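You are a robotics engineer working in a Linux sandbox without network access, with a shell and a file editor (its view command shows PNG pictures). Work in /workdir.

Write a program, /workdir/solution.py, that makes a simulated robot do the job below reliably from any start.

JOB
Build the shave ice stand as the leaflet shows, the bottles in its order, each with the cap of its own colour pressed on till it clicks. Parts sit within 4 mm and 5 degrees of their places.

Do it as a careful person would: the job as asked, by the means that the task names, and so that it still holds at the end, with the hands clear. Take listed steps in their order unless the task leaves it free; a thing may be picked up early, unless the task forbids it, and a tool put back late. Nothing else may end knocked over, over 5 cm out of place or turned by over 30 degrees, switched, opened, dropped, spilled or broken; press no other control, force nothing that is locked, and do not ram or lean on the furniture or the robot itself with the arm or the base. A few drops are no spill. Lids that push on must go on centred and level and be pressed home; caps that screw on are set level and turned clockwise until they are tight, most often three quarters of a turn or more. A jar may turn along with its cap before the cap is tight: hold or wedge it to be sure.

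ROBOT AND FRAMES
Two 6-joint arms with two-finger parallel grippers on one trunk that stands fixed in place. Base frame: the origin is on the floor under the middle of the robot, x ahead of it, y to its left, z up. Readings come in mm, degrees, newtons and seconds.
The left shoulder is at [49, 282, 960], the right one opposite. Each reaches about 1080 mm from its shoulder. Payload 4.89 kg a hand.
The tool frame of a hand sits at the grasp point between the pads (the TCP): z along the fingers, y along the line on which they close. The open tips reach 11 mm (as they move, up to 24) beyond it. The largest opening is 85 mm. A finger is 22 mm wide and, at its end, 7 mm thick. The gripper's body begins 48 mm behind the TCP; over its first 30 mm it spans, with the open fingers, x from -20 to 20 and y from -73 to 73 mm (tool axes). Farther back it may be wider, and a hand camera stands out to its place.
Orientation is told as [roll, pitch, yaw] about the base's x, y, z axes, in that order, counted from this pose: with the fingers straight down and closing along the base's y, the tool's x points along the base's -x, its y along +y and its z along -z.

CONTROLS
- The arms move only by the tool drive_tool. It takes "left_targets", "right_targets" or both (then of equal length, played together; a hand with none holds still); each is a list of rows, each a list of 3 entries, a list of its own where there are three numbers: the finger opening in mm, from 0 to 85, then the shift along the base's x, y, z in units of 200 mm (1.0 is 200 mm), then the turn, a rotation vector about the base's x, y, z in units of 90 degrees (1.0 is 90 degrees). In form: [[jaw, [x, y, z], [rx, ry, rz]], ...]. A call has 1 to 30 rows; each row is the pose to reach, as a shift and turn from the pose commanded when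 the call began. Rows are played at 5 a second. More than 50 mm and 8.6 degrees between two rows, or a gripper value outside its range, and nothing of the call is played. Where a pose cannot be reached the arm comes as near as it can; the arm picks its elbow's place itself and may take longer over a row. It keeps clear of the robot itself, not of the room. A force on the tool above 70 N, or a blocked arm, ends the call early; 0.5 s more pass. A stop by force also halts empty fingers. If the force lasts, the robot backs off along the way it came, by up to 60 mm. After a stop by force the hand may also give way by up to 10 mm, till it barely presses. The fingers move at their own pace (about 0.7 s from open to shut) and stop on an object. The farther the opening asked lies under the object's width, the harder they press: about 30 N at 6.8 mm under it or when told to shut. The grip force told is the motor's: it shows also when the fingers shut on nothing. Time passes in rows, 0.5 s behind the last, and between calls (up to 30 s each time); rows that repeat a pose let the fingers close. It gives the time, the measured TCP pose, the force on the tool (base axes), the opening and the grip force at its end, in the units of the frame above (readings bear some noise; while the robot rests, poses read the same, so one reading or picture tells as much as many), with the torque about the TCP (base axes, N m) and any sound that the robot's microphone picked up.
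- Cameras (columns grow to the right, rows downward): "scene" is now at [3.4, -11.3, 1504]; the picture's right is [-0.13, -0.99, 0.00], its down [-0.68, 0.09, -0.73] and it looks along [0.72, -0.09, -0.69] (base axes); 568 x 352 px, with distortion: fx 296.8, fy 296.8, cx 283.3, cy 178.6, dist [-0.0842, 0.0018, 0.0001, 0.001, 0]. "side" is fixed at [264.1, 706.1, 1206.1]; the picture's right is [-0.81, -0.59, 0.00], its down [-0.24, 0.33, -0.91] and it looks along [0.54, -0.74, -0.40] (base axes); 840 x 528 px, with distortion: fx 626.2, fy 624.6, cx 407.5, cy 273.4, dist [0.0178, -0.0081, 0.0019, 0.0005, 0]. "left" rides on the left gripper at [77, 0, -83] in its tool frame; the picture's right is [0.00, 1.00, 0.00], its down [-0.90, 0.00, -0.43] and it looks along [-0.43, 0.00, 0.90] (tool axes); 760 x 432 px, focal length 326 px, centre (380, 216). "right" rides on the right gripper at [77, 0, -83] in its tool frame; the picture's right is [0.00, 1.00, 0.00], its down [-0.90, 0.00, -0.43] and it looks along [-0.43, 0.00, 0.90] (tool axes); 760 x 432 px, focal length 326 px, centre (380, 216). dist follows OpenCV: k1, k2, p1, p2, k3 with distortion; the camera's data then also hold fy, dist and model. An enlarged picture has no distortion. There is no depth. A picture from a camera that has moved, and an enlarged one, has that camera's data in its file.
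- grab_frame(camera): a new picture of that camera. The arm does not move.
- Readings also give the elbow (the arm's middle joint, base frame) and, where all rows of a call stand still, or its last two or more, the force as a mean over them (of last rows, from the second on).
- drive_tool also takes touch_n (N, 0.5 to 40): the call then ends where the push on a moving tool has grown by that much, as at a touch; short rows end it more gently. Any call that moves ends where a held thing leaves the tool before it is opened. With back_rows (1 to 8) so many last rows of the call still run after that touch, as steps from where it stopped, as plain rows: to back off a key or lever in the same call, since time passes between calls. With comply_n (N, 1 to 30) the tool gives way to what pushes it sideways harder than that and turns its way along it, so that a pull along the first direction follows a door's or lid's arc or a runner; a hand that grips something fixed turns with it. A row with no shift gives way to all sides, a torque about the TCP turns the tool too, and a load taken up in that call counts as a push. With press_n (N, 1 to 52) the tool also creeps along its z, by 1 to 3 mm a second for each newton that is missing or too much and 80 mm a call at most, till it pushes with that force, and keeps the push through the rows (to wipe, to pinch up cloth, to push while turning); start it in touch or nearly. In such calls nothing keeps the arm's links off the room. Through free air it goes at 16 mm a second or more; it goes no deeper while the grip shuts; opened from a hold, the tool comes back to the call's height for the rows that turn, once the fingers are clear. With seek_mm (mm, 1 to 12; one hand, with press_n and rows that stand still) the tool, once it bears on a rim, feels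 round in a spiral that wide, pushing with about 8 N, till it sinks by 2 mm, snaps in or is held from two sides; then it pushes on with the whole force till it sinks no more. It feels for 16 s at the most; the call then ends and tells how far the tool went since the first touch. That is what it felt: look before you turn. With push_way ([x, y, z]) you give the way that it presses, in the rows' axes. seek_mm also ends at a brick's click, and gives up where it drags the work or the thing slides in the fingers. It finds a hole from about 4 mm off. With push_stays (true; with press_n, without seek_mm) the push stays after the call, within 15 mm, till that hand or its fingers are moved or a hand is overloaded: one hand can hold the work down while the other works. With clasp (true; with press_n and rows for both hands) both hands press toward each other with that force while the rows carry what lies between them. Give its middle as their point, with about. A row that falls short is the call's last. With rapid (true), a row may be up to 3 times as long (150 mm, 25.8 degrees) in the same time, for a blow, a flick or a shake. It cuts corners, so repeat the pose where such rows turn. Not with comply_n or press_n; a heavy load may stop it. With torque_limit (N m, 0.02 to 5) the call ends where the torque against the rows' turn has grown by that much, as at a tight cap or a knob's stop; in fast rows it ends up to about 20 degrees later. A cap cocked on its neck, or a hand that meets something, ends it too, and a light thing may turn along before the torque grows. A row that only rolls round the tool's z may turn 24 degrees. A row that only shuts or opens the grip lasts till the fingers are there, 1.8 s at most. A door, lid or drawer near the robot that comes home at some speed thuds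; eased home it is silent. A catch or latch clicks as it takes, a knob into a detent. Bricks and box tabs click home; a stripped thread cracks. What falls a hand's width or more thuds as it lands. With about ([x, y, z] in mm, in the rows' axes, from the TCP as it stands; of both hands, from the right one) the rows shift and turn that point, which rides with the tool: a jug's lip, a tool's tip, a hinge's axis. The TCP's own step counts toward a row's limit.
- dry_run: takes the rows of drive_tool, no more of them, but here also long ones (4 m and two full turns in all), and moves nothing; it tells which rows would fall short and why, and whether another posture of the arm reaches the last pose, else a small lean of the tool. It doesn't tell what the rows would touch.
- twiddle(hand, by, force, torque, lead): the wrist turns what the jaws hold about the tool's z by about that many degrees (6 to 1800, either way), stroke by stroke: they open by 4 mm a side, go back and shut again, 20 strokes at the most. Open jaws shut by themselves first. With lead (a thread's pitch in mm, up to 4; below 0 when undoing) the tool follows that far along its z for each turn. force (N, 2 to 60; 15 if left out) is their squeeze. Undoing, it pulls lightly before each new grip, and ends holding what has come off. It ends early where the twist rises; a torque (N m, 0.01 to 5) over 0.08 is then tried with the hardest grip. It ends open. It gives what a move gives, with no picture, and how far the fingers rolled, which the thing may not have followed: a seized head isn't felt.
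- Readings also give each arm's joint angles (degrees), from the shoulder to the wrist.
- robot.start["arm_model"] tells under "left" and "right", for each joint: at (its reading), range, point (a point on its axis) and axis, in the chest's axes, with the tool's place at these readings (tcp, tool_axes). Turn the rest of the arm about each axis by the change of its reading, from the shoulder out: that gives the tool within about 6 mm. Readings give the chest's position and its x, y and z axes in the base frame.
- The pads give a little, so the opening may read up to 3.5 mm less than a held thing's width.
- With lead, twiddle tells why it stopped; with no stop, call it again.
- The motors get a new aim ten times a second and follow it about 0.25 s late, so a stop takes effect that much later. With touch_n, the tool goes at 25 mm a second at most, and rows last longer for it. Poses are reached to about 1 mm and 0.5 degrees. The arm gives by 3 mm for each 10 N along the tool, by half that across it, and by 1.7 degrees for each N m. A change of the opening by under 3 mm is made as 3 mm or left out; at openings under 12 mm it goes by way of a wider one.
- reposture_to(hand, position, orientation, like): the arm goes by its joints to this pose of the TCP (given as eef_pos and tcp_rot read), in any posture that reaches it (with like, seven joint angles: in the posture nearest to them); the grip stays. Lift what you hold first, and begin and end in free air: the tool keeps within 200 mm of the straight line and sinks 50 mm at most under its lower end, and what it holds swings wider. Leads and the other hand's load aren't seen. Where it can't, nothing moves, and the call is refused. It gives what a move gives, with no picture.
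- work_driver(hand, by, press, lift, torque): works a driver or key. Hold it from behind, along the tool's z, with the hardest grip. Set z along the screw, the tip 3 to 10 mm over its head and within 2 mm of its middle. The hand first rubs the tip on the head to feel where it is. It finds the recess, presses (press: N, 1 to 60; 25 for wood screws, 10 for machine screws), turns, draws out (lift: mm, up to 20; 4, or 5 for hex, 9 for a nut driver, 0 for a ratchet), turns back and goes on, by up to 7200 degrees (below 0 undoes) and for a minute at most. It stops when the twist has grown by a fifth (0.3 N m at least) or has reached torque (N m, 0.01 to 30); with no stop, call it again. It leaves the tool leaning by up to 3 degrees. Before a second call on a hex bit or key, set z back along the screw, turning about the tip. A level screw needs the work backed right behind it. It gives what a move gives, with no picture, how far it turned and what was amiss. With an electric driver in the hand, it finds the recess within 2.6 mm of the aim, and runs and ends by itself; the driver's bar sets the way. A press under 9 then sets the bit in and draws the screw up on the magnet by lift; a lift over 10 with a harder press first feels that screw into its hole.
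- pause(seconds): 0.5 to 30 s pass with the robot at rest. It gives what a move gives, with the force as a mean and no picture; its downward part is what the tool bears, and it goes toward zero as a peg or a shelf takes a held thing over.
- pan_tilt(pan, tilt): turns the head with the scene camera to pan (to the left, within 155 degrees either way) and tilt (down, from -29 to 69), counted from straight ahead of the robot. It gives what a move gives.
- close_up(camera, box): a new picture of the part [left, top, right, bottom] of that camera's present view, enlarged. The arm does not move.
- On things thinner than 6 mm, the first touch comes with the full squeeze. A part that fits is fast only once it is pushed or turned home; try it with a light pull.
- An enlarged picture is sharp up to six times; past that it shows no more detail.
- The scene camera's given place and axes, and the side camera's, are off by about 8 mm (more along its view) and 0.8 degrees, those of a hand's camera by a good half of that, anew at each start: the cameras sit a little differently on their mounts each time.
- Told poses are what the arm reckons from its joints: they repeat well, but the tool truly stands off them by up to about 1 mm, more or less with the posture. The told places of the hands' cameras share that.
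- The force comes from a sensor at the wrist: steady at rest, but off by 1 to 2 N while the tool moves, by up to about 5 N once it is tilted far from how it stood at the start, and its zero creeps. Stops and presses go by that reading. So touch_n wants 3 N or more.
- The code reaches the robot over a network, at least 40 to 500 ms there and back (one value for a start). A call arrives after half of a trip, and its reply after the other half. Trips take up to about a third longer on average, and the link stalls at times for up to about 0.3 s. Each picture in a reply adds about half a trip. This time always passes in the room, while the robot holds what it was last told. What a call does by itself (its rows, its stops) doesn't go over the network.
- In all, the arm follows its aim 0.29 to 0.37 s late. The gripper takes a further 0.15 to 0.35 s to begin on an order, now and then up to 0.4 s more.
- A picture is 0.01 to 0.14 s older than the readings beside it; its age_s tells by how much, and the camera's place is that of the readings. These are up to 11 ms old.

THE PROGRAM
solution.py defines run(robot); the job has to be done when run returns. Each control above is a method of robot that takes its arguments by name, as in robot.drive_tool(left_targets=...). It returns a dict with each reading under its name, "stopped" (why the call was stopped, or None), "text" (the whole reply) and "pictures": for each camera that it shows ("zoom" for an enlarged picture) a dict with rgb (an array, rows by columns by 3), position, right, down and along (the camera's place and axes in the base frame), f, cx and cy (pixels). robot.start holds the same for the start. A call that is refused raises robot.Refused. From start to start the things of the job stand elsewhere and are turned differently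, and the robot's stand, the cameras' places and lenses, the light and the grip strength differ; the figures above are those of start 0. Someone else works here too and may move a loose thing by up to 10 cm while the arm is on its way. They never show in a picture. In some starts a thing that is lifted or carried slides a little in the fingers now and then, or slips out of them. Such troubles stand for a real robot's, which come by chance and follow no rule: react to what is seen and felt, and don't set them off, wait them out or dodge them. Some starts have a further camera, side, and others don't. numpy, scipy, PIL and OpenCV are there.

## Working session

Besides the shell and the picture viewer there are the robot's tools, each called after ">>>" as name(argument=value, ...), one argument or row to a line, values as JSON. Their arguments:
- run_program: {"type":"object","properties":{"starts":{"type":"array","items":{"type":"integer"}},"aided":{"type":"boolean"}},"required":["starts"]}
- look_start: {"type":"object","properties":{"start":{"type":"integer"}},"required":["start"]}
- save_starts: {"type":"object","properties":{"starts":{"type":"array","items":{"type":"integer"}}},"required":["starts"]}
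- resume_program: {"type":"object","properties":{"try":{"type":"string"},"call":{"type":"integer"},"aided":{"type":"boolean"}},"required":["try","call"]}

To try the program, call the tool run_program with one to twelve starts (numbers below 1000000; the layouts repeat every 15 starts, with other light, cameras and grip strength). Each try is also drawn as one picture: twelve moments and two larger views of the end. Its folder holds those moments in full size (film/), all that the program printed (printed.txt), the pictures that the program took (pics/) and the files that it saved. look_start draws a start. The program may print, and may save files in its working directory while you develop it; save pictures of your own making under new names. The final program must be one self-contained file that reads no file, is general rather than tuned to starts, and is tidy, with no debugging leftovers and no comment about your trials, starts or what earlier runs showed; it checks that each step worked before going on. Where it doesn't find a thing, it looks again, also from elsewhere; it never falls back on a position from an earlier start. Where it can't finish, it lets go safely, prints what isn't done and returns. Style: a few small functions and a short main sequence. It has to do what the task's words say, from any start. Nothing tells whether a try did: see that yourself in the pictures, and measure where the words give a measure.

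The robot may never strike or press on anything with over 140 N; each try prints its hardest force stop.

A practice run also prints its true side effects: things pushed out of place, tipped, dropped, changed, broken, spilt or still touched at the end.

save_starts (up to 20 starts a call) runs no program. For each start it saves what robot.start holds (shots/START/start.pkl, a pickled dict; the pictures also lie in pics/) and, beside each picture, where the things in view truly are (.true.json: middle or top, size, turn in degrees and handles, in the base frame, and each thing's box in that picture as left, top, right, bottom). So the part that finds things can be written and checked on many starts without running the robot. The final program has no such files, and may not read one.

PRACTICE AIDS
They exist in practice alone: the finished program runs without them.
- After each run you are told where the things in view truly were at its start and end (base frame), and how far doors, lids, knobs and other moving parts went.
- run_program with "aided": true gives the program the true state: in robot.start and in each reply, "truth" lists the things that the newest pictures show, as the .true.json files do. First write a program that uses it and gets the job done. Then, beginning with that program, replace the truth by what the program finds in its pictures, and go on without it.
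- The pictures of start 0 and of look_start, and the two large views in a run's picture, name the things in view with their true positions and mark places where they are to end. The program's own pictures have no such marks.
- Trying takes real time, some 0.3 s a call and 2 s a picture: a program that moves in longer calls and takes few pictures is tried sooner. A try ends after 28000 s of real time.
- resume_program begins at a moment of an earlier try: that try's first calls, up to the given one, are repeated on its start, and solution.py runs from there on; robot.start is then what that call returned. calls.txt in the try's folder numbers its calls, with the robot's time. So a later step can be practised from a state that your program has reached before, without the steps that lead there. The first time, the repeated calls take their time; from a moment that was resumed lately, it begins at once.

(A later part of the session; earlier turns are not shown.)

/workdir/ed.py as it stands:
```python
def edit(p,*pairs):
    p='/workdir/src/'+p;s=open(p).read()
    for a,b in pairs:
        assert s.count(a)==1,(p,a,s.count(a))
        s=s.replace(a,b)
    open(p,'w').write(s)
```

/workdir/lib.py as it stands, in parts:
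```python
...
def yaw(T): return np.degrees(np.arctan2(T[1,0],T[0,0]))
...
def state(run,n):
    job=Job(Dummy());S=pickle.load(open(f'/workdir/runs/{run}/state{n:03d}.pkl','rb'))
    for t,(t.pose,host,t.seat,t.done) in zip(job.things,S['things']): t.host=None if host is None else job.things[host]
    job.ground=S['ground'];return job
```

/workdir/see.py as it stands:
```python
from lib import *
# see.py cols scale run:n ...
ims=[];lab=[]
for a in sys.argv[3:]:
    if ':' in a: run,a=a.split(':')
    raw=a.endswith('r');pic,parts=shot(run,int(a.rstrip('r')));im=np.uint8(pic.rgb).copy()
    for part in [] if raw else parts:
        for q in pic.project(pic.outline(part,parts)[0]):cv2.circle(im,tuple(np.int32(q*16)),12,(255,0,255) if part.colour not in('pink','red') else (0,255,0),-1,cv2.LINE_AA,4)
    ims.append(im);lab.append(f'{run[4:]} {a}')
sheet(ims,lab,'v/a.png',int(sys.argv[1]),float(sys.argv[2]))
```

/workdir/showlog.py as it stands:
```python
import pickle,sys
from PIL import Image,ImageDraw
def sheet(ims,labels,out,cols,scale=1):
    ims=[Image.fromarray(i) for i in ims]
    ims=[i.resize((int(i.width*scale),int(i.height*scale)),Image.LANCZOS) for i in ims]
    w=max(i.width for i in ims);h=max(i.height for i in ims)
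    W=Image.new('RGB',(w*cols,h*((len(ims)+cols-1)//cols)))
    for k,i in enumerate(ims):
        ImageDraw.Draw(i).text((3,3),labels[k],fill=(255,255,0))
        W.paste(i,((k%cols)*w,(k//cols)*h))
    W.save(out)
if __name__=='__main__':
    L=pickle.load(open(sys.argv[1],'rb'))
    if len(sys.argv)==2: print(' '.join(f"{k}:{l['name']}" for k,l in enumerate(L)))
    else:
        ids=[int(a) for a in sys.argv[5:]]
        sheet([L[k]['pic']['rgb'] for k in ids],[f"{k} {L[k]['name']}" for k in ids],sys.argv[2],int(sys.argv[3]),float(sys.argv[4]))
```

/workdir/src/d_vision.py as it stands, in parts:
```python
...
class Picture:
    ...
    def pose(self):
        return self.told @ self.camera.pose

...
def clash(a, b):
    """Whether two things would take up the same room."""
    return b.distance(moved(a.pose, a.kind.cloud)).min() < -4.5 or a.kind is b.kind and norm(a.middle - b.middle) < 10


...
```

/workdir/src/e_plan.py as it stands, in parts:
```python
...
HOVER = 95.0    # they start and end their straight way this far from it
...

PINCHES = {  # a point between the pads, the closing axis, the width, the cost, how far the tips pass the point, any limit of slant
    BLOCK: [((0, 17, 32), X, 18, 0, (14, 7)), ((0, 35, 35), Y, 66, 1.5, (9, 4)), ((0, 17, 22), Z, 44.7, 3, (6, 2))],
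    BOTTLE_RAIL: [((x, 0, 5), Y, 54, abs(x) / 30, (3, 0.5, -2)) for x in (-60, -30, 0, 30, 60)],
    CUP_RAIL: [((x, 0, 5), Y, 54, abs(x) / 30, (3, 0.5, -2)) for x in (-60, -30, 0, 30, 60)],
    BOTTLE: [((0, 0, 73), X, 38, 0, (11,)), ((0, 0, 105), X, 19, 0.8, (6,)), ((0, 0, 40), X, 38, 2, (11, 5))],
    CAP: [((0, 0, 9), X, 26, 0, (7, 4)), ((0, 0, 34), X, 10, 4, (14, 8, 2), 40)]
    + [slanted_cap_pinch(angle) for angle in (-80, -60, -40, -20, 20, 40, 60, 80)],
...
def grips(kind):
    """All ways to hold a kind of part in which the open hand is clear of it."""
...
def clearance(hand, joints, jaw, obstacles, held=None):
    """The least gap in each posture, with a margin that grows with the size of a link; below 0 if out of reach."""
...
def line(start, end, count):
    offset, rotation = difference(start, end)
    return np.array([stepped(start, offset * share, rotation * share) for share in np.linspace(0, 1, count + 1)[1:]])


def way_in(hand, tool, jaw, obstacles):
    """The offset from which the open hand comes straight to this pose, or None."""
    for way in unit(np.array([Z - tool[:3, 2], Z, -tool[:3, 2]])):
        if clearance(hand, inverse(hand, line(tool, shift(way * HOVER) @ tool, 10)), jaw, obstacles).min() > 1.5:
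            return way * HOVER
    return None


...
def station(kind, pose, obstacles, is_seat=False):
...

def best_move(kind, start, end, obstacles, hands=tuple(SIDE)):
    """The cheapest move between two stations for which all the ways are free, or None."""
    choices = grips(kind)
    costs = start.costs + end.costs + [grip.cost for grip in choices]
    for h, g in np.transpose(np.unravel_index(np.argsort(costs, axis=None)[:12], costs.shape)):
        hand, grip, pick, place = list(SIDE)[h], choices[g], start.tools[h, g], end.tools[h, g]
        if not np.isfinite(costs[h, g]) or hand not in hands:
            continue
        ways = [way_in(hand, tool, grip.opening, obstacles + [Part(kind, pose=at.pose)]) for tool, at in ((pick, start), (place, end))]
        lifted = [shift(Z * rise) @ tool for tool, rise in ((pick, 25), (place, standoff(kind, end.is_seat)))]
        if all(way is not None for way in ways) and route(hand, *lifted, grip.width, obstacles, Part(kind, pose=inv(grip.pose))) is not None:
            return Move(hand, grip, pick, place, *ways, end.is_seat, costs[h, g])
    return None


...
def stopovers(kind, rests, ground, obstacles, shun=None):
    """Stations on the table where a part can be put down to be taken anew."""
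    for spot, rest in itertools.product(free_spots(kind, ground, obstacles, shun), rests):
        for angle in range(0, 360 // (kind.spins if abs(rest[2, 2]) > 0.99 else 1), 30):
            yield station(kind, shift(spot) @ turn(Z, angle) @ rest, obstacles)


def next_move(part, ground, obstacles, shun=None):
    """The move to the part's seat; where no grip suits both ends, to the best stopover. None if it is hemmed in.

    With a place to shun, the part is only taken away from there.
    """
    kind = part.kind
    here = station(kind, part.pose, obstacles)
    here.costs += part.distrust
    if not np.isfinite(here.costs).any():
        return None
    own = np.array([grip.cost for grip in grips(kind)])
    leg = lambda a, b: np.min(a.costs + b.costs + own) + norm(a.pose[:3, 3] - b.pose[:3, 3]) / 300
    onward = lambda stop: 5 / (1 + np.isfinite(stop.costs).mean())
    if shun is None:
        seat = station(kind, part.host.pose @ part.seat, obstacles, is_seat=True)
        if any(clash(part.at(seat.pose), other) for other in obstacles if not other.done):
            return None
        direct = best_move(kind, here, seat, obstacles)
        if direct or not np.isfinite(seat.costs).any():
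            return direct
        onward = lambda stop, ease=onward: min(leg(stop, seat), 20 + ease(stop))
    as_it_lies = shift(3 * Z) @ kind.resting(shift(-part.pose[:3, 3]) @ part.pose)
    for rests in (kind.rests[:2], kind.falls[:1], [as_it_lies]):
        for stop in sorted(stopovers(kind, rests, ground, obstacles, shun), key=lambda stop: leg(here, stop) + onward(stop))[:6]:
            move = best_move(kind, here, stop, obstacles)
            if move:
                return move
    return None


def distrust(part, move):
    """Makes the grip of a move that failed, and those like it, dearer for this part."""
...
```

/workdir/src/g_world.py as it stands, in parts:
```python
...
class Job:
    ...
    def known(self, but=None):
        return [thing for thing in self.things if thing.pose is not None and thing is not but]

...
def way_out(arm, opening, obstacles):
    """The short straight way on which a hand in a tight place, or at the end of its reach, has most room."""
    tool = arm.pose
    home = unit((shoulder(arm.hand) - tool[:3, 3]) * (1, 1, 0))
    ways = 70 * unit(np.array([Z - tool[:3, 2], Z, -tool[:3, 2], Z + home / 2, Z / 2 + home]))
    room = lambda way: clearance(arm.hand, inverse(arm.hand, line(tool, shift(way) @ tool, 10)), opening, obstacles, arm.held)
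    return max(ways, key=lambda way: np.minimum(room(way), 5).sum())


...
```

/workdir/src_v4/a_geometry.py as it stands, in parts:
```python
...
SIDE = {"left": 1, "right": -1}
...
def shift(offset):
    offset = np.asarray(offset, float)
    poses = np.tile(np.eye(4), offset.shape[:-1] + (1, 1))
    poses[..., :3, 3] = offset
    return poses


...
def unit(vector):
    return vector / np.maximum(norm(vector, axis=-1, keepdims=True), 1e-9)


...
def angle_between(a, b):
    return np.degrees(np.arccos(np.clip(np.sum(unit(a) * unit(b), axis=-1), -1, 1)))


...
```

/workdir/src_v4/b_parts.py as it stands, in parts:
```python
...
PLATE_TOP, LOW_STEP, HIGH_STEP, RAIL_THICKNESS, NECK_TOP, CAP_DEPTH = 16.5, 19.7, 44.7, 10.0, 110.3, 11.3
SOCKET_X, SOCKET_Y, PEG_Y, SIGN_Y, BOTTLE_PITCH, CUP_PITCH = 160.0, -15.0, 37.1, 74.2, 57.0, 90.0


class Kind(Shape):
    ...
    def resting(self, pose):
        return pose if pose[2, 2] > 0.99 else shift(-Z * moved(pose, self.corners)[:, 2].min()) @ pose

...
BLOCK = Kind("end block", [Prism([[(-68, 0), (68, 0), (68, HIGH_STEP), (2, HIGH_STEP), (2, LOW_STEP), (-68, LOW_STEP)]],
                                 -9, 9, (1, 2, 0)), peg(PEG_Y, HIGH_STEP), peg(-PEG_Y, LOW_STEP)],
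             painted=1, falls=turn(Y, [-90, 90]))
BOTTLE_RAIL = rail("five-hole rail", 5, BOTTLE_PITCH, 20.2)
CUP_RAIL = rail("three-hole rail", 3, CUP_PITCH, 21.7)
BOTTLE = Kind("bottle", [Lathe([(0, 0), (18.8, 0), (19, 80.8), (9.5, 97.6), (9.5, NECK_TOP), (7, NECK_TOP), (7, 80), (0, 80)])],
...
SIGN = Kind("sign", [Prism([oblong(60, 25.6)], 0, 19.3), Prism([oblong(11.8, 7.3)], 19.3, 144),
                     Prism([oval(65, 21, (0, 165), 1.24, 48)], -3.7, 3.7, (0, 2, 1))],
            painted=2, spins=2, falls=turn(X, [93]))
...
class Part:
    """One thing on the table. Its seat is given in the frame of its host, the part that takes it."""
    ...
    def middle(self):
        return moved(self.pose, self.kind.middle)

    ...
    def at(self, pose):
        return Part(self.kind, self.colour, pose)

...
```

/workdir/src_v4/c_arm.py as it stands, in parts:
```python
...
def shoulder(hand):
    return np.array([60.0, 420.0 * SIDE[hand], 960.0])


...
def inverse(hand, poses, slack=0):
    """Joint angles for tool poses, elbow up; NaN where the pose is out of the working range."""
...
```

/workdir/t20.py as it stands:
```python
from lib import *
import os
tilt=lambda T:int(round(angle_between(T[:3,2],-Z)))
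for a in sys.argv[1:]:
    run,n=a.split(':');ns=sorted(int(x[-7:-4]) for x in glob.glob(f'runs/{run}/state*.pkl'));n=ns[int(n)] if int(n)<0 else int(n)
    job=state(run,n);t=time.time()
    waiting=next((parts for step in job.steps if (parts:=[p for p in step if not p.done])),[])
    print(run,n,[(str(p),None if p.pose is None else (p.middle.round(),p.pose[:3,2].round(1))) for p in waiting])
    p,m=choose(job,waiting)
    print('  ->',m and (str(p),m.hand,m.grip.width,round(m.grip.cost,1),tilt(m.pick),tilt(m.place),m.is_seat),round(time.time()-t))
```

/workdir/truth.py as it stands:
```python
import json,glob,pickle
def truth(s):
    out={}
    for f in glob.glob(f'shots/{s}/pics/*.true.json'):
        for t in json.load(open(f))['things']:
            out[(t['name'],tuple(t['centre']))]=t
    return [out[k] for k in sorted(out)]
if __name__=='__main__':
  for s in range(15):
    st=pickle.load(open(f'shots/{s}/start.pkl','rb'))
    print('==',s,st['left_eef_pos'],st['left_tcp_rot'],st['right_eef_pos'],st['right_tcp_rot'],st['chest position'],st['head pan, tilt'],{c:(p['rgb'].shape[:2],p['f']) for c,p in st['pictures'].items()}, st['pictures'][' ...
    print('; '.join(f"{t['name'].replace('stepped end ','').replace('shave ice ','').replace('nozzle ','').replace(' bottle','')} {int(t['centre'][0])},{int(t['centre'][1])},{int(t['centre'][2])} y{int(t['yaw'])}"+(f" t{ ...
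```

```bash
cd /workdir && export OMP_NUM_THREADS=1 OPENBLAS_NUM_THREADS=1; cat > t22.py <<'E'
from lib import *
job=state('021_start102',161)
for t in job.things: print(t, None if t.pose is None else (t.middle.round(), t.pose[:3,2].round(2), t.pose[:3,0].round(2)), t.done)
p=job.cup_rail
here=station(p.kind,p.pose,job.known(p));print(np.isfinite(here.costs).sum(1))
seat=station(p.kind,p.host.pose@p.seat,job.known(p),True);print(np.isfinite(seat.costs).sum(1))
print([str(o) for o in job.known(p) if not o.done and clash(p.at(seat.pose),o)])
E
python t22.py; python see.py 3 0.6 021_start102:64 66 68 70 72 76
```

```text
teal base (array([ 863., -104.,  754.]), array([0., 0., 1.]), array([ 0., -1., -0.])) False
tan five-hole rail (array([715., 110., 745.]), array([0., 0., 1.]), array([-0.04, -1.  ,  0.  ])) False
brown three-hole rail (array([ 730., -163.,  752.]), array([-0.03, -0.03,  1.  ]), array([-0.05, -1.  , -0.03])) False
printed leaflet (array([1189., -173.,  836.]), array([ 0.5 , -0.05,  0.87]), array([-0.1, -1. ,  0. ])) False
brown sign (array([ 945., -366.,  833.]), array([-0.,  0.,  1.]), array([ 0.05, -1.  ,  0.  ])) False
red bottle (array([937., 317., 795.]), array([-0.,  0.,  1.]), array([-0.99,  0.15, -0.  ])) False
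orange bottle (array([1028.,  240.,  795.]), array([-0.,  0.,  1.]), array([-0.88, -0.48, -0.  ])) False
yellow bottle (array([1077.,  319.,  795.]), array([-0.,  0.,  1.]), array([-1.  , -0.04, -0.  ])) False
green bottle (array([865., 222., 795.]), array([-0., -0.,  1.]), array([-0.16, -0.99, -0.  ])) False
blue bottle (array([852., 412., 795.]), array([-0., -0.,  1.]), array([-0.98, -0.19, -0.  ])) False
pink cup (array([ 666., -580.,  769.]), array([ 0., -0.,  1.]), array([-0.62,  0.79,  0.  ])) False
pink cup (array([ 876., -530.,  769.]), array([-0., -0.,  1.]), array([-0.99,  0.11, -0.  ])) False
pink cup (array([ 969., -528.,  769.]), array([ 0., -0.,  1.]), array([-0.45,  0.89,  0.  ])) False
white end block (array([847.,  56., 786.]), array([0., 0., 1.]), array([ 0., -1.,  0.])) True
white end block (array([ 849., -265.,  786.]), array([0., 0., 1.]), array([ 0., -1.,  0.])) True
red cap None False
orange cap (array([920., 118., 750.]), array([-0.89,  0.19, -0.41]), array([-0.21, -0.98, -0.  ])) False
yellow cap (array([854., 149., 750.]), array([ 0.5 , -0.77, -0.41]), array([ 0.84,  0.54, -0.  ])) False
green cap (array([1037.,  145.,  750.]), array([ 0.64,  0.65, -0.41]), array([-0.71,  0.7 , -0.  ])) False
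blue cap None False
[0 0]
[302 302]
[]
```

View /workdir/v/a.png

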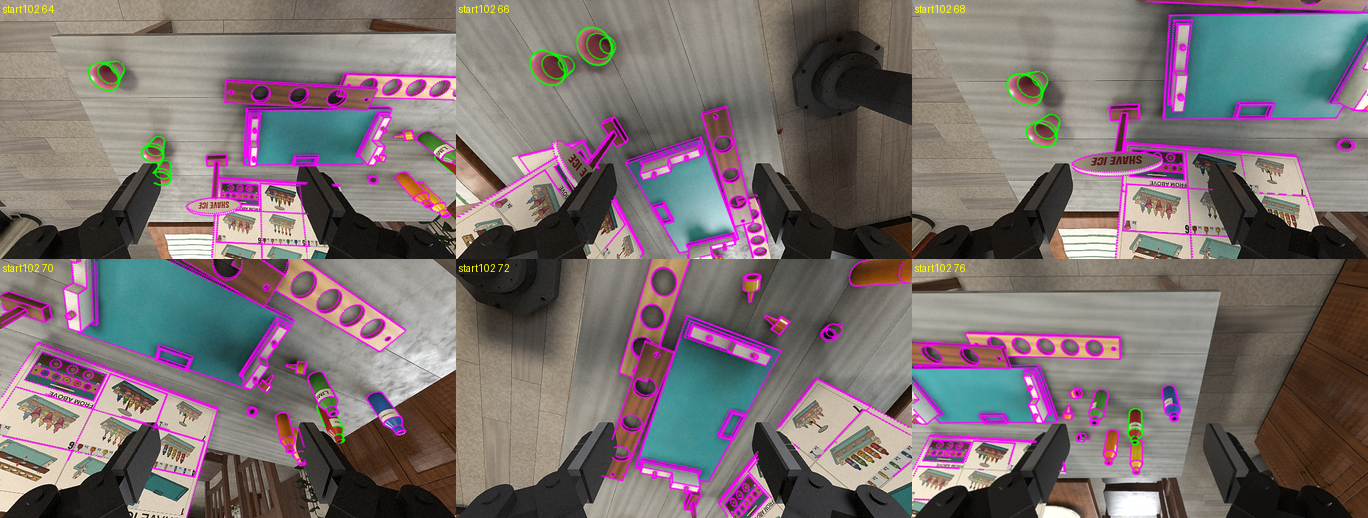

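```bash
cd /workdir && export OMP_NUM_THREADS=1 OPENBLAS_NUM_THREADS=1; cat t19.py; python t19.py | cut -c1-220
```

```text
import glob,re,sys,numpy as np
for d in sum((sorted(glob.glob(f'runs/{p}_start*')) for p in sys.argv[1:]),[]):
    L=open(d+'/notes.txt',errors='ignore').read().split('\n');head='';calls=[];n=0
    for l in L:
        if l.startswith('=='):head=' '.join(l.split()[1:5]);calls=[];n+=1
        if m:=re.match(r'\s+\d+ t=(\d+)/\d+ . \[(.*?)\] F.*? w(\S+)/(\S+) g(\d+)(.*)',l):calls.append((int(m[1]),np.array(m[2].split(),float),int(m[5]),m[6]))
        if 'slipped out' in l:
            g=next((k for k,c in enumerate(calls) if c[2]>8),None)
            if g is None: print(d[5:],head,'?');continue
            s=next((c for c in calls[g:] if 'left the tool' in c[3]),calls[-1])
            print(d[5:],'move',n,head,'dt',s[0]-calls[g][0],'moved',(s[1]-calls[g][1]).round(),'z',s[1][2].round(),re.findall(r'row \d+',s[3]),'call',[k for k,c in enumerate(calls) if c is s][0]-g)
```

```bash
cd /workdir && export OMP_NUM_THREADS=1 OPENBLAS_NUM_THREADS=1; python see.py 3 0.6 021_start95:457 459 461 463 465 469; cp v/a.png v/b.png; ls runs/021_start95 | grep -v -E '^(look|world|state)'
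```

```text
calls.txt
film
film.png
notes.txt
pics
printed.txt
solution.py
```

View /workdir/v/b.png

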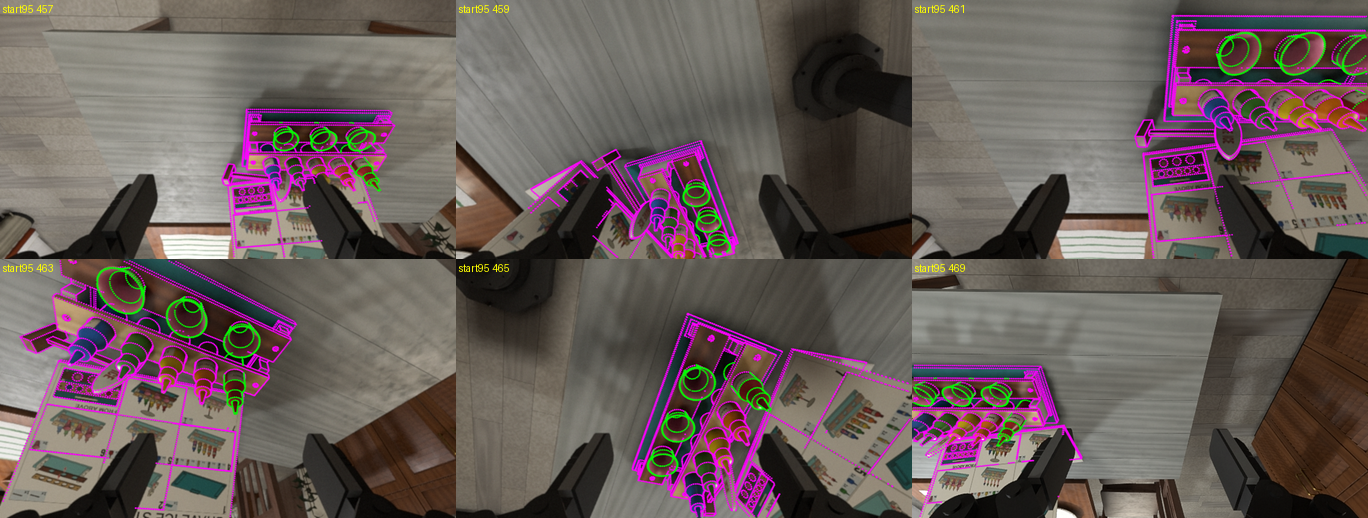

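```bash
cd /workdir && export OMP_NUM_THREADS=1 OPENBLAS_NUM_THREADS=1; python t19.py 010 011 012 013 014 015 016 019 021| cut -c1-200; cat > t22.py <<'E'
from lib import *
job=state('021_start95',500)
p=job.sign
print(p.pose.round(2))
obs=job.known(p)
here=station(p.kind,p.pose,obs);print(np.isfinite(here.costs).sum(1))
G=grips(SIGN)
for h,g in np.argwhere(np.isfinite(here.costs)):
    T=here.tools[h,g];hand=list(SIDE)[h]
    w=way_in(hand,T,G[g].opening,obs+[p])
    up=clearance(hand,inverse(hand,shift(np.outer([0,10,25,45,70],Z))@T),G[g].width,obs,Part(SIGN,pose=inv(G[g].pose)))
    print(h,g,G[g].width,round(G[g].cost,1),round(here.costs[h,g],1),T[:3,3].round(),T[:3,2].round(2),G[g].pose[:3,3].round(),G[g].pose[:3,2].round(2),w,up.round(1))
E
python t22.py
```

```text
010_start40 move 4 brown three-hole rail right dt 4 moved [ 52.  -3. 314.] z 1078.0 ['row 11'] call 2
011_start43 move 5 green bottle right 38 dt 1 moved [-1.  1. 28.] z 852.0 ['row 4'] call 1
011_start43 move 21 pink cup right 57.5 dt 1 moved [-0.  0. 10.] z 814.0 ['row 2'] call 1
011_start44 move 5 tan five-hole rail right dt 2 moved [-1. -0. 27.] z 792.0 ['row 4'] call 1
011_start44 move 8 blue bottle left 38 dt 2 moved [-1.  0. 29.] z 852.0 ['row 4'] call 1
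011_start45 pink cup right 57.5 ?
011_start45 pink cup right 57.5 ?
011_start45 pink cup right 57.5 ?
011_start48 move 25 brown sign right 11.8 dt 31 moved [ 59. 272.  41.] z 911.0 ['row 4'] call 7
011_start49 tan five-hole rail right ?
011_start49 move 20 yellow cap left 26 dt 5 moved [  -1. -121.   64.] z 829.0 ['row 10'] call 2
011_start55 move 5 tan five-hole rail right dt 4 moved [ 61. -41. 157.] z 922.0 ['row 9'] call 2
012_start45 move 1 pink cup right 57.5 dt 4 moved [ 43. 125.  50.] z 849.0 ['row 6'] call 2
012_start45 move 4 brown sign right 11.8 dt 4 moved [ -0.  15. 166.] z 981.0 ['row 6'] call 2
013_start48 move 1 brown sign right 11.8 dt 10 moved [ 60. 272.  35.] z 905.0 ['row 3'] call 4
[[  -0.06   -0.98   -0.21  980.42]
 [   0.3    -0.22    0.93 -329.38]
 [  -0.95   -0.01    0.31  768.67]
 [   0.      0.      0.      1.  ]]
[ 0 26]
1 172 7.3 3.5 2.0 [ 965. -264.  810.] [ 0.02 -0.03 -1.  ] [19.  0. 77.] [-0.94  0.   -0.34] None [ 1.  11.  21.5 -3.  -3. ]
1 173 7.3 2.0 1.8 [ 966. -264.  795.] [ 0.02 -0.03 -1.  ] [ 5.  0. 72.] [-0.94  0.   -0.34] None [ 1.  11.  21.5 -3.  -3. ]
1 174 7.3 2.5 1.8 [ 966. -264.  800.] [ 0.02 -0.03 -1.  ] [10.  0. 74.] [-0.94  0.   -0.34] None [ 1.  11.  21.5 -3.  -3. ]
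1 175 7.3 3.0 1.9 [ 966. -264.  805.] [ 0.02 -0.03 -1.  ] [14.  0. 75.] [-0.94  0.   -0.34] None [ 1.  11.  21.5 -3.  -3. ]
1 176 7.3 3.5 2.0 [ 965. -264.  810.] [ 0.02 -0.03 -1.  ] [19.  0. 77.] [-0.94  0.   -0.34] None [ 1.  11.  21.5 -3.  -3. ]
1 253 7.3 2.0 1.8 [ 966. -264.  795.] [ 0.02 -0.04 -1.  ] [-5.  0. 72.] [ 0.94  0.   -0.34] None [ 1.  11.  21.5 -3.  -3. ]
1 254 7.3 2.5 1.8 [ 966. -264.  800.] [ 0.02 -0.04 -1.  ] [-10.   0.  74.] [ 0.94  0.   -0.34] None [ 1.  11.  21.5 -3.  -3. ]
1 255 7.3 3.0 1.9 [ 966. -264.  805.] [ 0.02 -0.04 -1.  ] [-14.   0.  75.] [ 0.94  0.   -0.34] None [ 1.  11.  21.5 -3.  -3. ]
1 256 7.3 3.5 2.0 [ 965. -264.  810.] [ 0.02 -0.04 -1.  ] [-19.   0.  77.] [ 0.94  0.   -0.34] None [ 1.  11.  21.5 -3.  -3. ]
1 257 7.3 3.5 2.0 [ 965. -264.  810.] [ 0.02 -0.04 -1.  ] [-19.   0.  77.] [ 0.94  0.   -0.34] None [ 1.  11.  21.5 -3.  -3. ]
1 439 7.3 2.0 2.2 [ 959. -233.  806.] [-0.02  0.14 -0.99] [  5.   0. 106.] [-0.98  0.   -0.17] None [ 1.   9.9 14.1 -3.  -3. ]
1 440 7.3 2.5 2.4 [ 959. -233.  811.] [-0.02  0.14 -0.99] [ 10.   0. 107.] [-0.98  0.   -0.17] None [ 1.  10.6 15.7 -3.  -3. ]
1 443 7.3 2.0 2.2 [ 959. -233.  806.] [-0.02  0.14 -0.99] [  5.   0. 106.] [-0.98  0.   -0.17] None [ 1.   9.9 14.1 -3.  -3. ]
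1 444 7.3 2.5 2.4 [ 959. -233.  811.] [-0.02  0.14 -0.99] [ 10.   0. 107.] [-0.98  0.   -0.17] None [ 1.  10.6 15.7 -3.  -3. ]
1 523 7.3 2.0 2.2 [ 959. -233.  806.] [-0.02  0.13 -0.99] [ -5.   0. 106.] [ 0.98  0.   -0.17] None [ 1.   9.8 14.  -3.  -3. ]
1 524 7.3 2.5 2.4 [ 959. -233.  811.] [-0.02  0.13 -0.99] [-10.   0. 107.] [ 0.98  0.   -0.17] None [ 1.  10.5 15.6 -3.  -3. ]
1 527 7.3 2.0 2.2 [ 959. -233.  806.] [-0.02  0.13 -0.99] [ -5.   0. 106.] [ 0.98  0.   -0.17] None [ 1.   9.8 14.  -3.  -3. ]
1 528 7.3 2.5 2.4 [ 959. -233.  811.] [-0.02  0.13 -0.99] [-10.   0. 107.] [ 0.98  0.   -0.17] None [ 1.  10.5 15.6 -3.  -3. ]
1 940 25.6 4.0 1.4 [ 977. -314.  788.] [ 0.09 -0.37 -0.93] [14.  0. 21.] [-0.77  0.   -0.64] None [ 1.  11.  21.5 22.  28.3]
1 941 25.6 4.5 1.4 [ 976. -312.  793.] [ 0.09 -0.37 -0.93] [17.  0. 25.] [-0.77  0.   -0.64] None [ 1.  11.  21.5 22.  28.3]
1 942 25.6 4.0 1.6 [ 977. -316.  789.] [ 0.05 -0.2  -0.98] [15.  0. 19.] [-0.87  0.   -0.5 ] None [ 1.  11.  21.5 22.  -3. ]
1 943 25.6 4.5 1.6 [ 977. -315.  794.] [ 0.05 -0.2  -0.98] [20.  0. 21.] [-0.87  0.   -0.5 ] None [ 1.  11.  21.5 22.  -3. ]
1 1036 25.6 4.0 1.6 [ 977. -316.  789.] [ 0.05 -0.2  -0.98] [-15.   0.  19.] [ 0.87  0.   -0.5 ] None [ 1.  11.  21.5 22.  -3. ]
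1 1037 25.6 4.5 1.6 [ 977. -315.  794.] [ 0.05 -0.2  -0.98] [-20.   0.  21.] [ 0.87  0.   -0.5 ] None [ 1.  11.  21.5 22.  -3. ]
1 1038 25.6 4.0 1.4 [ 977. -314.  788.] [ 0.09 -0.37 -0.93] [-14.   0.  21.] [ 0.77  0.   -0.64] None [ 1.  11.  21.5 22.  28.3]
1 1039 25.6 4.5 1.4 [ 976. -312.  793.] [ 0.09 -0.37 -0.93] [-17.   0.  25.] [ 0.77  0.   -0.64] None [ 1.  11.  21.5 22.  28.3]Traceback (most recent call last):
  File "/workdir/t19.py", line 3, in <module>
    L=open(d+'/notes.txt',errors='ignore').read().split('\n');head='';calls=[];n=0
      ~~~~^^^^^^^^^^^^^^^^^^^^^^^^^^^^^^^^
FileNotFoundError: [Errno 2] No such file or directory: 'runs/014_start48/notes.txt'
```

```bash
cd /workdir && export OMP_NUM_THREADS=1 OPENBLAS_NUM_THREADS=1; python t19.py 016 019 021| cut -c1-200; cat > t22.py <<'E'
from lib import *
tilt=lambda T:int(round(angle_between(T[:3,2],-Z)))
job=state('021_start93',148)
p=[b for b in job.blocks if abs(b.pose[2,2])<.5][0]
print(p.pose.round(2))
obs=job.known(p)
here=station(p.kind,p.pose,obs);print(np.isfinite(here.costs).sum(1))
G=grips(BLOCK)
for h,g in np.argwhere(np.isfinite(here.costs)):
    T=here.tools[h,g];hand=list(SIDE)[h]
    print(h,g,G[g].width,round(G[g].cost,1),round(here.costs[h,g],1),T[:3,3].round(),T[:3,2].round(2),G[g].pose[:3,3].round(),G[g].pose[:3,2].round(2))
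for stop in stopovers(BLOCK,BLOCK.rests,job.ground,obs):
    print(stop.pose[:3,3],round(yaw(stop.pose)),np.isfinite(stop.costs).sum(1),np.isfinite(stop.costs+here.costs).sum(1), end=' | ')
E
python t22.py
```

```text
016_start13 move 1 white end block right dt 1 moved [-0.  1. 28.] z 810.0 ['row 4'] call 1
016_start13 move 17 orange cap left 26 dt 6 moved [ 10. -84.  28.] z 792.0 ['row 10'] call 2
019_start77 move 17 blue cap left 26 dt 5 moved [ -6. -57.  34.] z 799.0 ['row 8'] call 2
019_start79 move 21 blue cap left 26 dt 9 moved [ 34. -70.  56.] z 820.0 ['row 6'] call 2
019_start83 move 12 green bottle left 19 dt 9 moved [ -43. -126.   74.] z 935.0 ['row 6'] call 2
021_start102 move 3 brown three-hole rail right dt 5 moved [134. 132.  70.] z 834.0 ['row 9'] call 2
021_start93 move 2 white end block right dt 4 moved [28. 96. 57.] z 838.0 ['row 5'] call 2
021_start93 move 3 white end block right dt 6 moved [ 95. 306.  48.] z 835.0 ['row 14'] call 2
021_start93 move 21 white end block right dt 2 moved [-0.  1. 27.] z 790.0 ['row 4'] call 1
021_start97 move 28 pink cup right 57.5 dt 8 moved [-114.   12.   32.] z 830.0 ['row 5'] call 2
[[ -0.06   0.99   0.1  902.48]
 [  0.01  -0.1    0.99 -34.76]
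 [  1.     0.06  -0.   770.05]
 [  0.     0.     0.     1.  ]]
[21 18]
0 141 66 2.0 3.0 [941.   7. 781.] [-0.04 -0.77 -0.64] [ 9. 35. 45.] [-0.64  0.   -0.77]
0 143 66 2.0 3.3 [941.   5. 782.] [-0.02 -0.65 -0.76] [10. 35. 44.] [-0.77  0.   -0.64]
0 145 66 2.0 3.3 [941.   5. 782.] [-0.02 -0.65 -0.76] [10. 35. 44.] [-0.77  0.   -0.64]
0 268 44.7 3.0 2.4 [909. -13. 780.] [ 0.8  -0.08 -0.59] [10.  5. 22.] [-0.64  0.77  0.  ]
0 269 44.7 3.4 2.1 [906. -13. 783.] [ 0.8  -0.08 -0.59] [13.  2. 22.] [-0.64  0.77  0.  ]
0 270 44.7 3.0 1.3 [911. -13. 782.] [ 0.69 -0.07 -0.72] [12.  7. 22.] [-0.77  0.64  0.  ]
0 271 44.7 3.4 1.0 [908. -13. 785.] [ 0.69 -0.07 -0.72] [15.  4. 22.] [-0.77  0.64  0.  ]
0 272 44.7 3.0 1.9 [911. -13. 782.] [ 0.69 -0.07 -0.72] [12.  7. 22.] [-0.77  0.64  0.  ]
0 273 44.7 3.4 1.7 [908. -13. 785.] [ 0.69 -0.07 -0.72] [15.  4. 22.] [-0.77  0.64  0.  ]
0 274 44.7 3.0 1.0 [913. -14. 784.] [ 0.55 -0.06 -0.83] [14.  9. 22.] [-0.87  0.5   0.  ]
0 275 44.7 3.4 0.8 [911. -13. 788.] [ 0.55 -0.06 -0.83] [17.  7. 22.] [-0.87  0.5   0.  ]
0 276 44.7 3.0 1.6 [913. -14. 784.] [ 0.55 -0.06 -0.83] [14.  9. 22.] [-0.87  0.5   0.  ]
0 277 44.7 3.4 1.4 [911. -13. 788.] [ 0.55 -0.06 -0.83] [17.  7. 22.] [-0.87  0.5   0.  ]
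0 278 44.7 3.0 0.7 [915. -14. 786.] [ 0.4  -0.04 -0.92] [15. 12. 22.] [-0.94  0.34  0.  ]
0 279 44.7 3.4 0.6 [914. -14. 789.] [ 0.4  -0.04 -0.92] [19. 10. 22.] [-0.94  0.34  0.  ]
0 280 44.7 3.0 1.3 [915. -14. 786.] [ 0.4  -0.04 -0.92] [15. 12. 22.] [-0.94  0.34  0.  ]
0 281 44.7 3.4 1.2 [914. -14. 789.] [ 0.4  -0.04 -0.92] [19. 10. 22.] [-0.94  0.34  0.  ]
0 282 44.7 3.0 1.0 [918. -14. 786.] [ 0.24 -0.03 -0.97] [15. 14. 22.] [-0.98  0.17  0.  ]
0 283 44.7 3.4 0.9 [917. -14. 790.] [ 0.24 -0.03 -0.97] [19. 14. 22.] [-0.98  0.17  0.  ]
0 284 44.7 3.0 1.6 [918. -14. 786.] [ 0.24 -0.03 -0.97] [15. 14. 22.] [-0.98  0.17  0.  ]
0 285 44.7 3.4 1.5 [917. -14. 790.] [ 0.24 -0.03 -0.97] [19. 14. 22.] [-0.98  0.17  0.  ]
1 268 44.7 3.0 2.3 [909. -13. 780.] [ 0.8  -0.08 -0.59] [10.  5. 22.] [-0.64  0.77  0.  ]
1 269 44.7 3.4 1.9 [906. -13. 783.] [ 0.8  -0.08 -0.59] [13.  2. 22.] [-0.64  0.77  0.  ]
1 270 44.7 3.0 1.3 [911. -13. 782.] [ 0.69 -0.07 -0.72] [12.  7. 22.] [-0.77  0.64  0.  ]
1 271 44.7 3.4 1.0 [908. -13. 785.] [ 0.69 -0.07 -0.72] [15.  4. 22.] [-0.77  0.64  0.  ]
1 272 44.7 3.0 1.8 [911. -13. 782.] [ 0.69 -0.07 -0.72] [12.  7. 22.] [-0.77  0.64  0.  ]
1 273 44.7 3.4 1.5 [908. -13. 785.] [ 0.69 -0.07 -0.72] [15.  4. 22.] [-0.77  0.64  0.  ]
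1 274 44.7 3.0 1.0 [913. -14. 784.] [ 0.55 -0.06 -0.83] [14.  9. 22.] [-0.87  0.5   0.  ]
1 275 44.7 3.4 0.8 [911. -13. 788.] [ 0.55 -0.06 -0.83] [17.  7. 22.] [-0.87  0.5   0.  ]
1 276 44.7 3.0 1.4 [913. -14. 784.] [ 0.55 -0.06 -0.83] [14.  9. 22.] [-0.87  0.5   0.  ]
1 277 44.7 3.4 1.2 [911. -13. 788.] [ 0.55 -0.06 -0.83] [17.  7. 22.] [-0.87  0.5   0.  ]
1 278 44.7 3.0 0.7 [915. -14. 786.] [ 0.4  -0.04 -0.92] [15. 12. 22.] [-0.94  0.34  0.  ]
1 279 44.7 3.4 0.6 [914. -14. 789.] [ 0.4  -0.04 -0.92] [19. 10. 22.] [-0.94  0.34  0.  ]
1 280 44.7 3.0 1.2 [915. -14. 786.] [ 0.4  -0.04 -0.92] [15. 12. 22.] [-0.94  0.34  0.  ]
1 281 44.7 3.4 1.0 [914. -14. 789.] [ 0.4  -0.04 -0.92] [19. 10. 22.] [-0.94  0.34  0.  ]
1 282 44.7 3.0 0.8 [918. -14. 786.] [ 0.24 -0.03 -0.97] [15. 14. 22.] [-0.98  0.17  0.  ]
1 283 44.7 3.4 0.7 [917. -14. 790.] [ 0.24 -0.03 -0.97] [19. 14. 22.] [-0.98  0.17  0.  ]
1 284 44.7 3.0 1.2 [918. -14. 786.] [ 0.24 -0.03 -0.97] [15. 14. 22.] [-0.98  0.17  0.  ]
1 285 44.7 3.4 1.1 [917. -14. 790.] [ 0.24 -0.03 -0.97] [19. 14. 22.] [-0.98  0.17  0.  ]
```

```bash
cd /workdir && export OMP_NUM_THREADS=1 OPENBLAS_NUM_THREADS=1; cat > t22.py <<'E'
from lib import *
tilt=lambda T:int(round(angle_between(T[:3,2],-Z)))
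job=state('021_start93',148)
for t in job.things: print(t, None if t.pose is None else (t.middle.round(), t.pose[:3,2].round(2)), t.done)
print(job.ground[:,0])
p=min(job.blocks,key=lambda b:b.middle[0])
obs=job.known(p)
here=station(p.kind,p.pose,obs);print(np.isfinite(here.costs).sum(1))
G=grips(BLOCK)
for h,g in np.argwhere(np.isfinite(here.costs)):
    T=here.tools[h,g];hand=list(SIDE)[h]
    if G[g].width==66 and h==1: print(h,g,G[g].width,round(G[g].cost,1),round(here.costs[h,g],1),T[:3,3].round(),T[:3,2].round(2),G[g].pose[:3,3].round(),G[g].pose[:3,2].round(2))
for stop in stopovers(BLOCK,BLOCK.rests,job.ground,obs):
    print(stop.pose[:3,3],round(yaw(stop.pose)),np.isfinite(stop.costs).sum(1),np.isfinite(stop.costs+here.costs).sum(1), end=' | ')
E
python t22.py
```

```text
teal base (array([901., -50., 754.]), array([0., 0., 1.])) False
tan five-hole rail (array([669., 150., 745.]), array([0., 0., 1.])) False
brown three-hole rail (array([ 662., -226.,  745.]), array([0., 0., 1.])) False
printed leaflet (array([1178.,  -61.,  836.]), array([0.5 , 0.  , 0.87])) False
brown sign (array([ 915., -325.,  833.]), array([-0.,  0.,  1.])) False
red bottle (array([816., 316., 795.]), array([-0.,  0.,  1.])) False
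orange bottle (array([1054.,  290.,  795.]), array([-0.,  0.,  1.])) False
yellow bottle (array([788., 245., 795.]), array([-0., -0.,  1.])) False
green bottle (array([855., 215., 795.]), array([-0., -0.,  1.])) False
blue bottle (array([950., 202., 795.]), array([-0., -0.,  1.])) False
pink cup (array([ 941., -511.,  769.]), array([ 0., -0.,  1.])) False
pink cup (array([ 747., -467.,  769.]), array([ 0., -0.,  1.])) False
pink cup (array([1057., -404.,  769.]), array([0., 0., 1.])) False
white end block (array([905.,  -6., 770.]), array([ 0.1 ,  0.99, -0.  ])) False
white end block (array([ 774., -370.,  749.]), array([-0.86, -0.5 ,  0.  ])) False
red cap (array([1107.,  194.,  750.]), array([-0.04, -0.91, -0.41])) False
orange cap (array([960., 354., 750.]), array([-0.9 , -0.18, -0.41])) False
yellow cap (array([892., 372., 750.]), array([-0.23,  0.88, -0.41])) False
green cap (array([676., 365., 750.]), array([-0.83, -0.37, -0.41])) False
blue cap (array([775., 407., 750.]), array([ 0.01,  0.91, -0.41])) False
[[1177.57  -60.75]
 [1106.5   193.99]
 [1053.79  289.9 ]
 [ 959.61  354.4 ]
 [ 775.03  406.68]
 [ 676.19  364.5 ]
 [ 668.87  149.66]
 [ 661.62 -225.8 ]
 [ 746.66 -466.87]
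 [ 940.32 -510.96]
 [1056.67 -403.94]]
[ 0 28]
1 151 66 2.0 0.9 [ 748. -345.  762.] [ 0.29  0.17 -0.94] [13. 35. 40.] [-0.94  0.   -0.34]
1 153 66 2.0 1.3 [ 748. -345.  762.] [ 0.29  0.17 -0.94] [13. 35. 40.] [-0.94  0.   -0.34]
1 155 66 2.0 0.5 [ 750. -344.  762.] [ 0.15  0.09 -0.98] [13. 35. 37.] [-0.98  0.   -0.17]
1 157 66 2.0 0.9 [ 750. -344.  762.] [ 0.15  0.09 -0.98] [13. 35. 37.] [-0.98  0.   -0.17]
1 159 66 2.0 0.4 [ 752. -343.  762.] [-0. -0. -1.] [13. 35. 35.] [-1.  0.  0.]
1 161 66 2.0 0.7 [ 752. -343.  762.] [-0. -0. -1.] [13. 35. 35.] [-1.  0.  0.]
1 163 66 2.0 0.6 [ 754. -342.  762.] [-0.15 -0.09 -0.98] [13. 35. 33.] [-0.98  0.    0.17]
1 165 66 2.0 0.9 [ 754. -342.  762.] [-0.15 -0.09 -0.98] [13. 35. 33.] [-0.98  0.    0.17]
[ 800. -355.  740.] 0 [ 0 53] [0 0] | [ 800. -355.  740.] 30 [ 8 79] [0 0] | [ 800. -355.  740.] 60 [ 3 68] [0 0] | [ 800. -355.  740.] 90 [ 0 50] [0 0] | [ 800. -355.  740.] 120 [ 4 66] [0 0] | [ 800. -355.  740.] 150 [ 0 66] [0 0] | [ 800. -355.  740.] 180 [ 0 54] [0 0] | [ 800. -355.  740.] -150 [ 0 63] [0 0] | [ 800. -355.  740.] -120 [ 0 46] [0 0] | [ 800. -355.  740.] -90 [ 0 44] [0 0] | [ 800. -355.  740.] -60 [ 0 55] [0 0] | [ 800. -355.  740.] -30 [ 2 58] [0 0] | [ 800. -340.  740.] 0 [ 0 56] [0 0] | [ 800. -340.  740.] 30 [ 8 82] [0 0] | [ 800. -340.  740.] 60 [ 3 70] [0 0] | [ 800. -340.  740.] 90 [ 4 51] [0 0] | [ 800. -340.  740.] 120 [ 8 74] [0 0] | [ 800. -340.  740.] 150 [ 0 71] [0 0] | [ 800. -340.  740.] 180 [ 0 50] [0 0] | [ 800. -340.  740.] -150 [ 2 67] [0 0] | [ 800. -340.  740.] -120 [ 0 46] [0 0] | [ 800. -340.  740.] -90 [ 0 41] [0 1] | [ 800. -340.  740.] -60 [ 2 56] [0 0] | [ 800. -340.  740.] -30 [ 4 58] [0 0] | 
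```

```bash
cd /workdir && export OMP_NUM_THREADS=1 OPENBLAS_NUM_THREADS=1; cp -r src src_v5; cat > e1.py <<'E'
from ed import edit
edit('e_plan.py',
('''PINCHES = {  # a point''','''def rail_pinches(pitch, radius):
    """Across a rail or, where its edges are hemmed in, with the fingers in two of its holes."""
    web = pitch - 2 * np.sqrt(radius ** 2 - 11 ** 2)
    return ([((x, 0, 5), Y, 54, abs(x) / 30, (3, 0.5, -2)) for x in (-60, -30, 0, 30, 60)]
            + [((x * pitch, 0, 5), X, web, 4, (3, 0.5)) for x in (-0.5, 0.5)])


PINCHES = {  # a point'''),
('''((0, 17, 22), Z, 44.7, 3, (6, 2))],
    BOTTLE_RAIL: [((x, 0, 5), Y, 54, abs(x) / 30, (3, 0.5, -2)) for x in (-60, -30, 0, 30, 60)],
    CUP_RAIL: [((x, 0, 5), Y, 54, abs(x) / 30, (3, 0.5, -2)) for x in (-60, -30, 0, 30, 60)],
''','''((0, 17, 22), Z, 44.7, 3, (6, 2))]
    + [((x, 35, 35), Y, 66, 3, (4,)) for x in (-5, 5)],
    BOTTLE_RAIL: rail_pinches(BOTTLE_PITCH, BOTTLE_HOLE),
    CUP_RAIL: rail_pinches(CUP_PITCH, CUP_HOLE),
'''),
('''def way_in(hand, tool, jaw, obstacles):
    """The offset from which the open hand comes straight to this pose, or None."""
    for way in unit(np.array([Z - tool[:3, 2], Z, -tool[:3, 2]])):
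        if clearance(hand, inverse(hand, line(tool, shift(way * HOVER) @ tool, 10)), jaw, obstacles).min() > 1.5:
            return way * HOVER
    return None
''','''def ways_back(hand, tool):
    """Directions in which a hand may leave a pose: up, back along its fingers, or towards its shoulder."""
    home = unit((shoulder(hand) - tool[:3, 3]) * (1, 1, 0))
    return unit(np.array([Z - tool[:3, 2], Z, -tool[:3, 2], Z + home / 2, Z / 2 + home]))


def way_in(hand, tool, jaw, obstacles, lengths):
    """The offset from which the open hand comes straight to this pose, or None."""
    for length, way in itertools.product(lengths, ways_back(hand, tool)[:3]):
        if clearance(hand, inverse(hand, line(tool, shift(way * length) @ tool, 10)), jaw, obstacles).min() > 1.5:
            return way * length
    return None
'''),
('''def best_move(kind, start, end, obstacles, hands=tuple(SIDE)):''','''def best_move(kind, start, end, obstacles, cramped=False):'''),
('''        if not np.isfinite(costs[h, g]) or hand not in hands:
            continue
        ways = [way_in(hand, tool, grip.opening, obstacles + [Part(kind, pose=at.pose)]) for tool, at in ((pick, start), (place, end))]
''','''        if not np.isfinite(costs[h, g]):
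            break
        ways = [way_in(hand, tool, grip.opening, obstacles + [Part(kind, pose=at.pose)], lengths)
                for tool, at, lengths in ((pick, start, (HOVER, 60, 35)[:3 if cramped else 1]), (place, end, (HOVER,)))]
'''),
('''    as_it_lies = shift(3 * Z) @ kind.resting(shift(-part.pose[:3, 3]) @ part.pose)
    for rests in (kind.rests[:2], kind.falls[:1], [as_it_lies]):
        for stop in sorted(stopovers(kind, rests, ground, obstacles, shun), key=lambda stop: leg(here, stop) + onward(stop))[:6]:
            move = best_move(kind, here, stop, obstacles)
            if move:
                return move
    return None
''','''    as_it_lies = shift(3 * Z) @ kind.resting(shift(-part.pose[:3, 3]) @ part.pose)
    for rests in (kind.rests[:2], kind.falls[:1], [as_it_lies]):
        stops = [stop for stop in stopovers(kind, rests, ground, obstacles, shun)
                 if onward(stop) < 20 or ease(stop) > 1.2 * ease(here) or rests[0][2, 2] > 0.99 > part.pose[2, 2]]
        for cramped, stop in itertools.product((False, True), sorted(stops, key=lambda stop: leg(here, stop) + onward(stop))[:6]):
            move = best_move(kind, here, stop, obstacles, cramped)
            if move:
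                return move
    return None
'''),
('''    onward = lambda stop: 5 / (1 + np.isfinite(stop.costs).mean())
''','''    ease = lambda stop: np.isfinite(stop.costs).mean()
    onward = lambda stop: 5 / (1 + ease(stop))
'''),
('''        onward = lambda stop, ease=onward: min(leg(stop, seat), 20 + ease(stop))''','''        onward = lambda stop: min(leg(stop, seat), 20 + 5 / (1 + ease(stop)))'''),
)
edit('b_parts.py',
('''BOTTLE_PITCH, CUP_PITCH = 160.0, -15.0, 37.1, 74.2, 57.0, 90.0
''','''= 160.0, -15.0, 37.1, 74.2
BOTTLE_PITCH, BOTTLE_HOLE, CUP_PITCH, CUP_HOLE = 57.0, 20.2, 90.0, 21.7
'''),('SIGN_Y, = 160','SIGN_Y = 160'),
('BOTTLE_PITCH, 20.2)','BOTTLE_PITCH, BOTTLE_HOLE)'),('CUP_PITCH, 21.7)','CUP_PITCH, CUP_HOLE)'))
edit('g_world.py',
('''    home = unit((shoulder(arm.hand) - tool[:3, 3]) * (1, 1, 0))
    ways = 70 * unit(np.array([Z - tool[:3, 2], Z, -tool[:3, 2], Z + home / 2, Z / 2 + home]))
''',''),('return max(ways, key','return max(70 * ways_back(arm.hand, tool), key'))
E
PYTHONPATH=. python e1.py; python t20.py 021_start102:-1 021_start95:-1 021_start93:148 021_start93:123 021_start93:57
```

```text
021_start102 161 [('brown three-hole rail', (array([ 730., -163.,  752.]), array([-0., -0.,  1.])))]
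  -> ('brown three-hole rail', 'right', np.float64(52.58930634163542), 4.0, 3, 0, True) 0
021_start95 500 [('brown sign', (array([ 961., -243.,  797.]), array([-0.2,  0.9,  0.3])))]
  -> ('brown sign', 'right', 7.3, 2.5, 2, 70, False) 4
021_start93 148 [('white end block', (array([905.,  -6., 770.]), array([ 0.1,  1. , -0. ]))), ('white end block', (array([ 774., -370.,  749.]), array([-0.9, -0.5,  0. ])))]
  -> ('white end block', 'right', 66, 3.0, 40, 50, False) 1
021_start93 123 [('white end block', (array([905.,  -6., 770.]), array([ 0.1,  1. , -0. ]))), ('white end block', (array([ 815., -402.,  749.]), array([ 0.4, -0.9,  0. ])))]
  -> ('white end block', 'right', 44.7, 3.4, 0, 0, False) 1
021_start93 57 [('white end block', (array([ 802., -268.,  769.]), array([-0., -0.,  1.]))), ('white end block', (array([ 815., -402.,  749.]), array([ 0.4, -0.9,  0. ])))]
  -> ('white end block', 'right', 18, 0.0, 30, 30, True) 0
```

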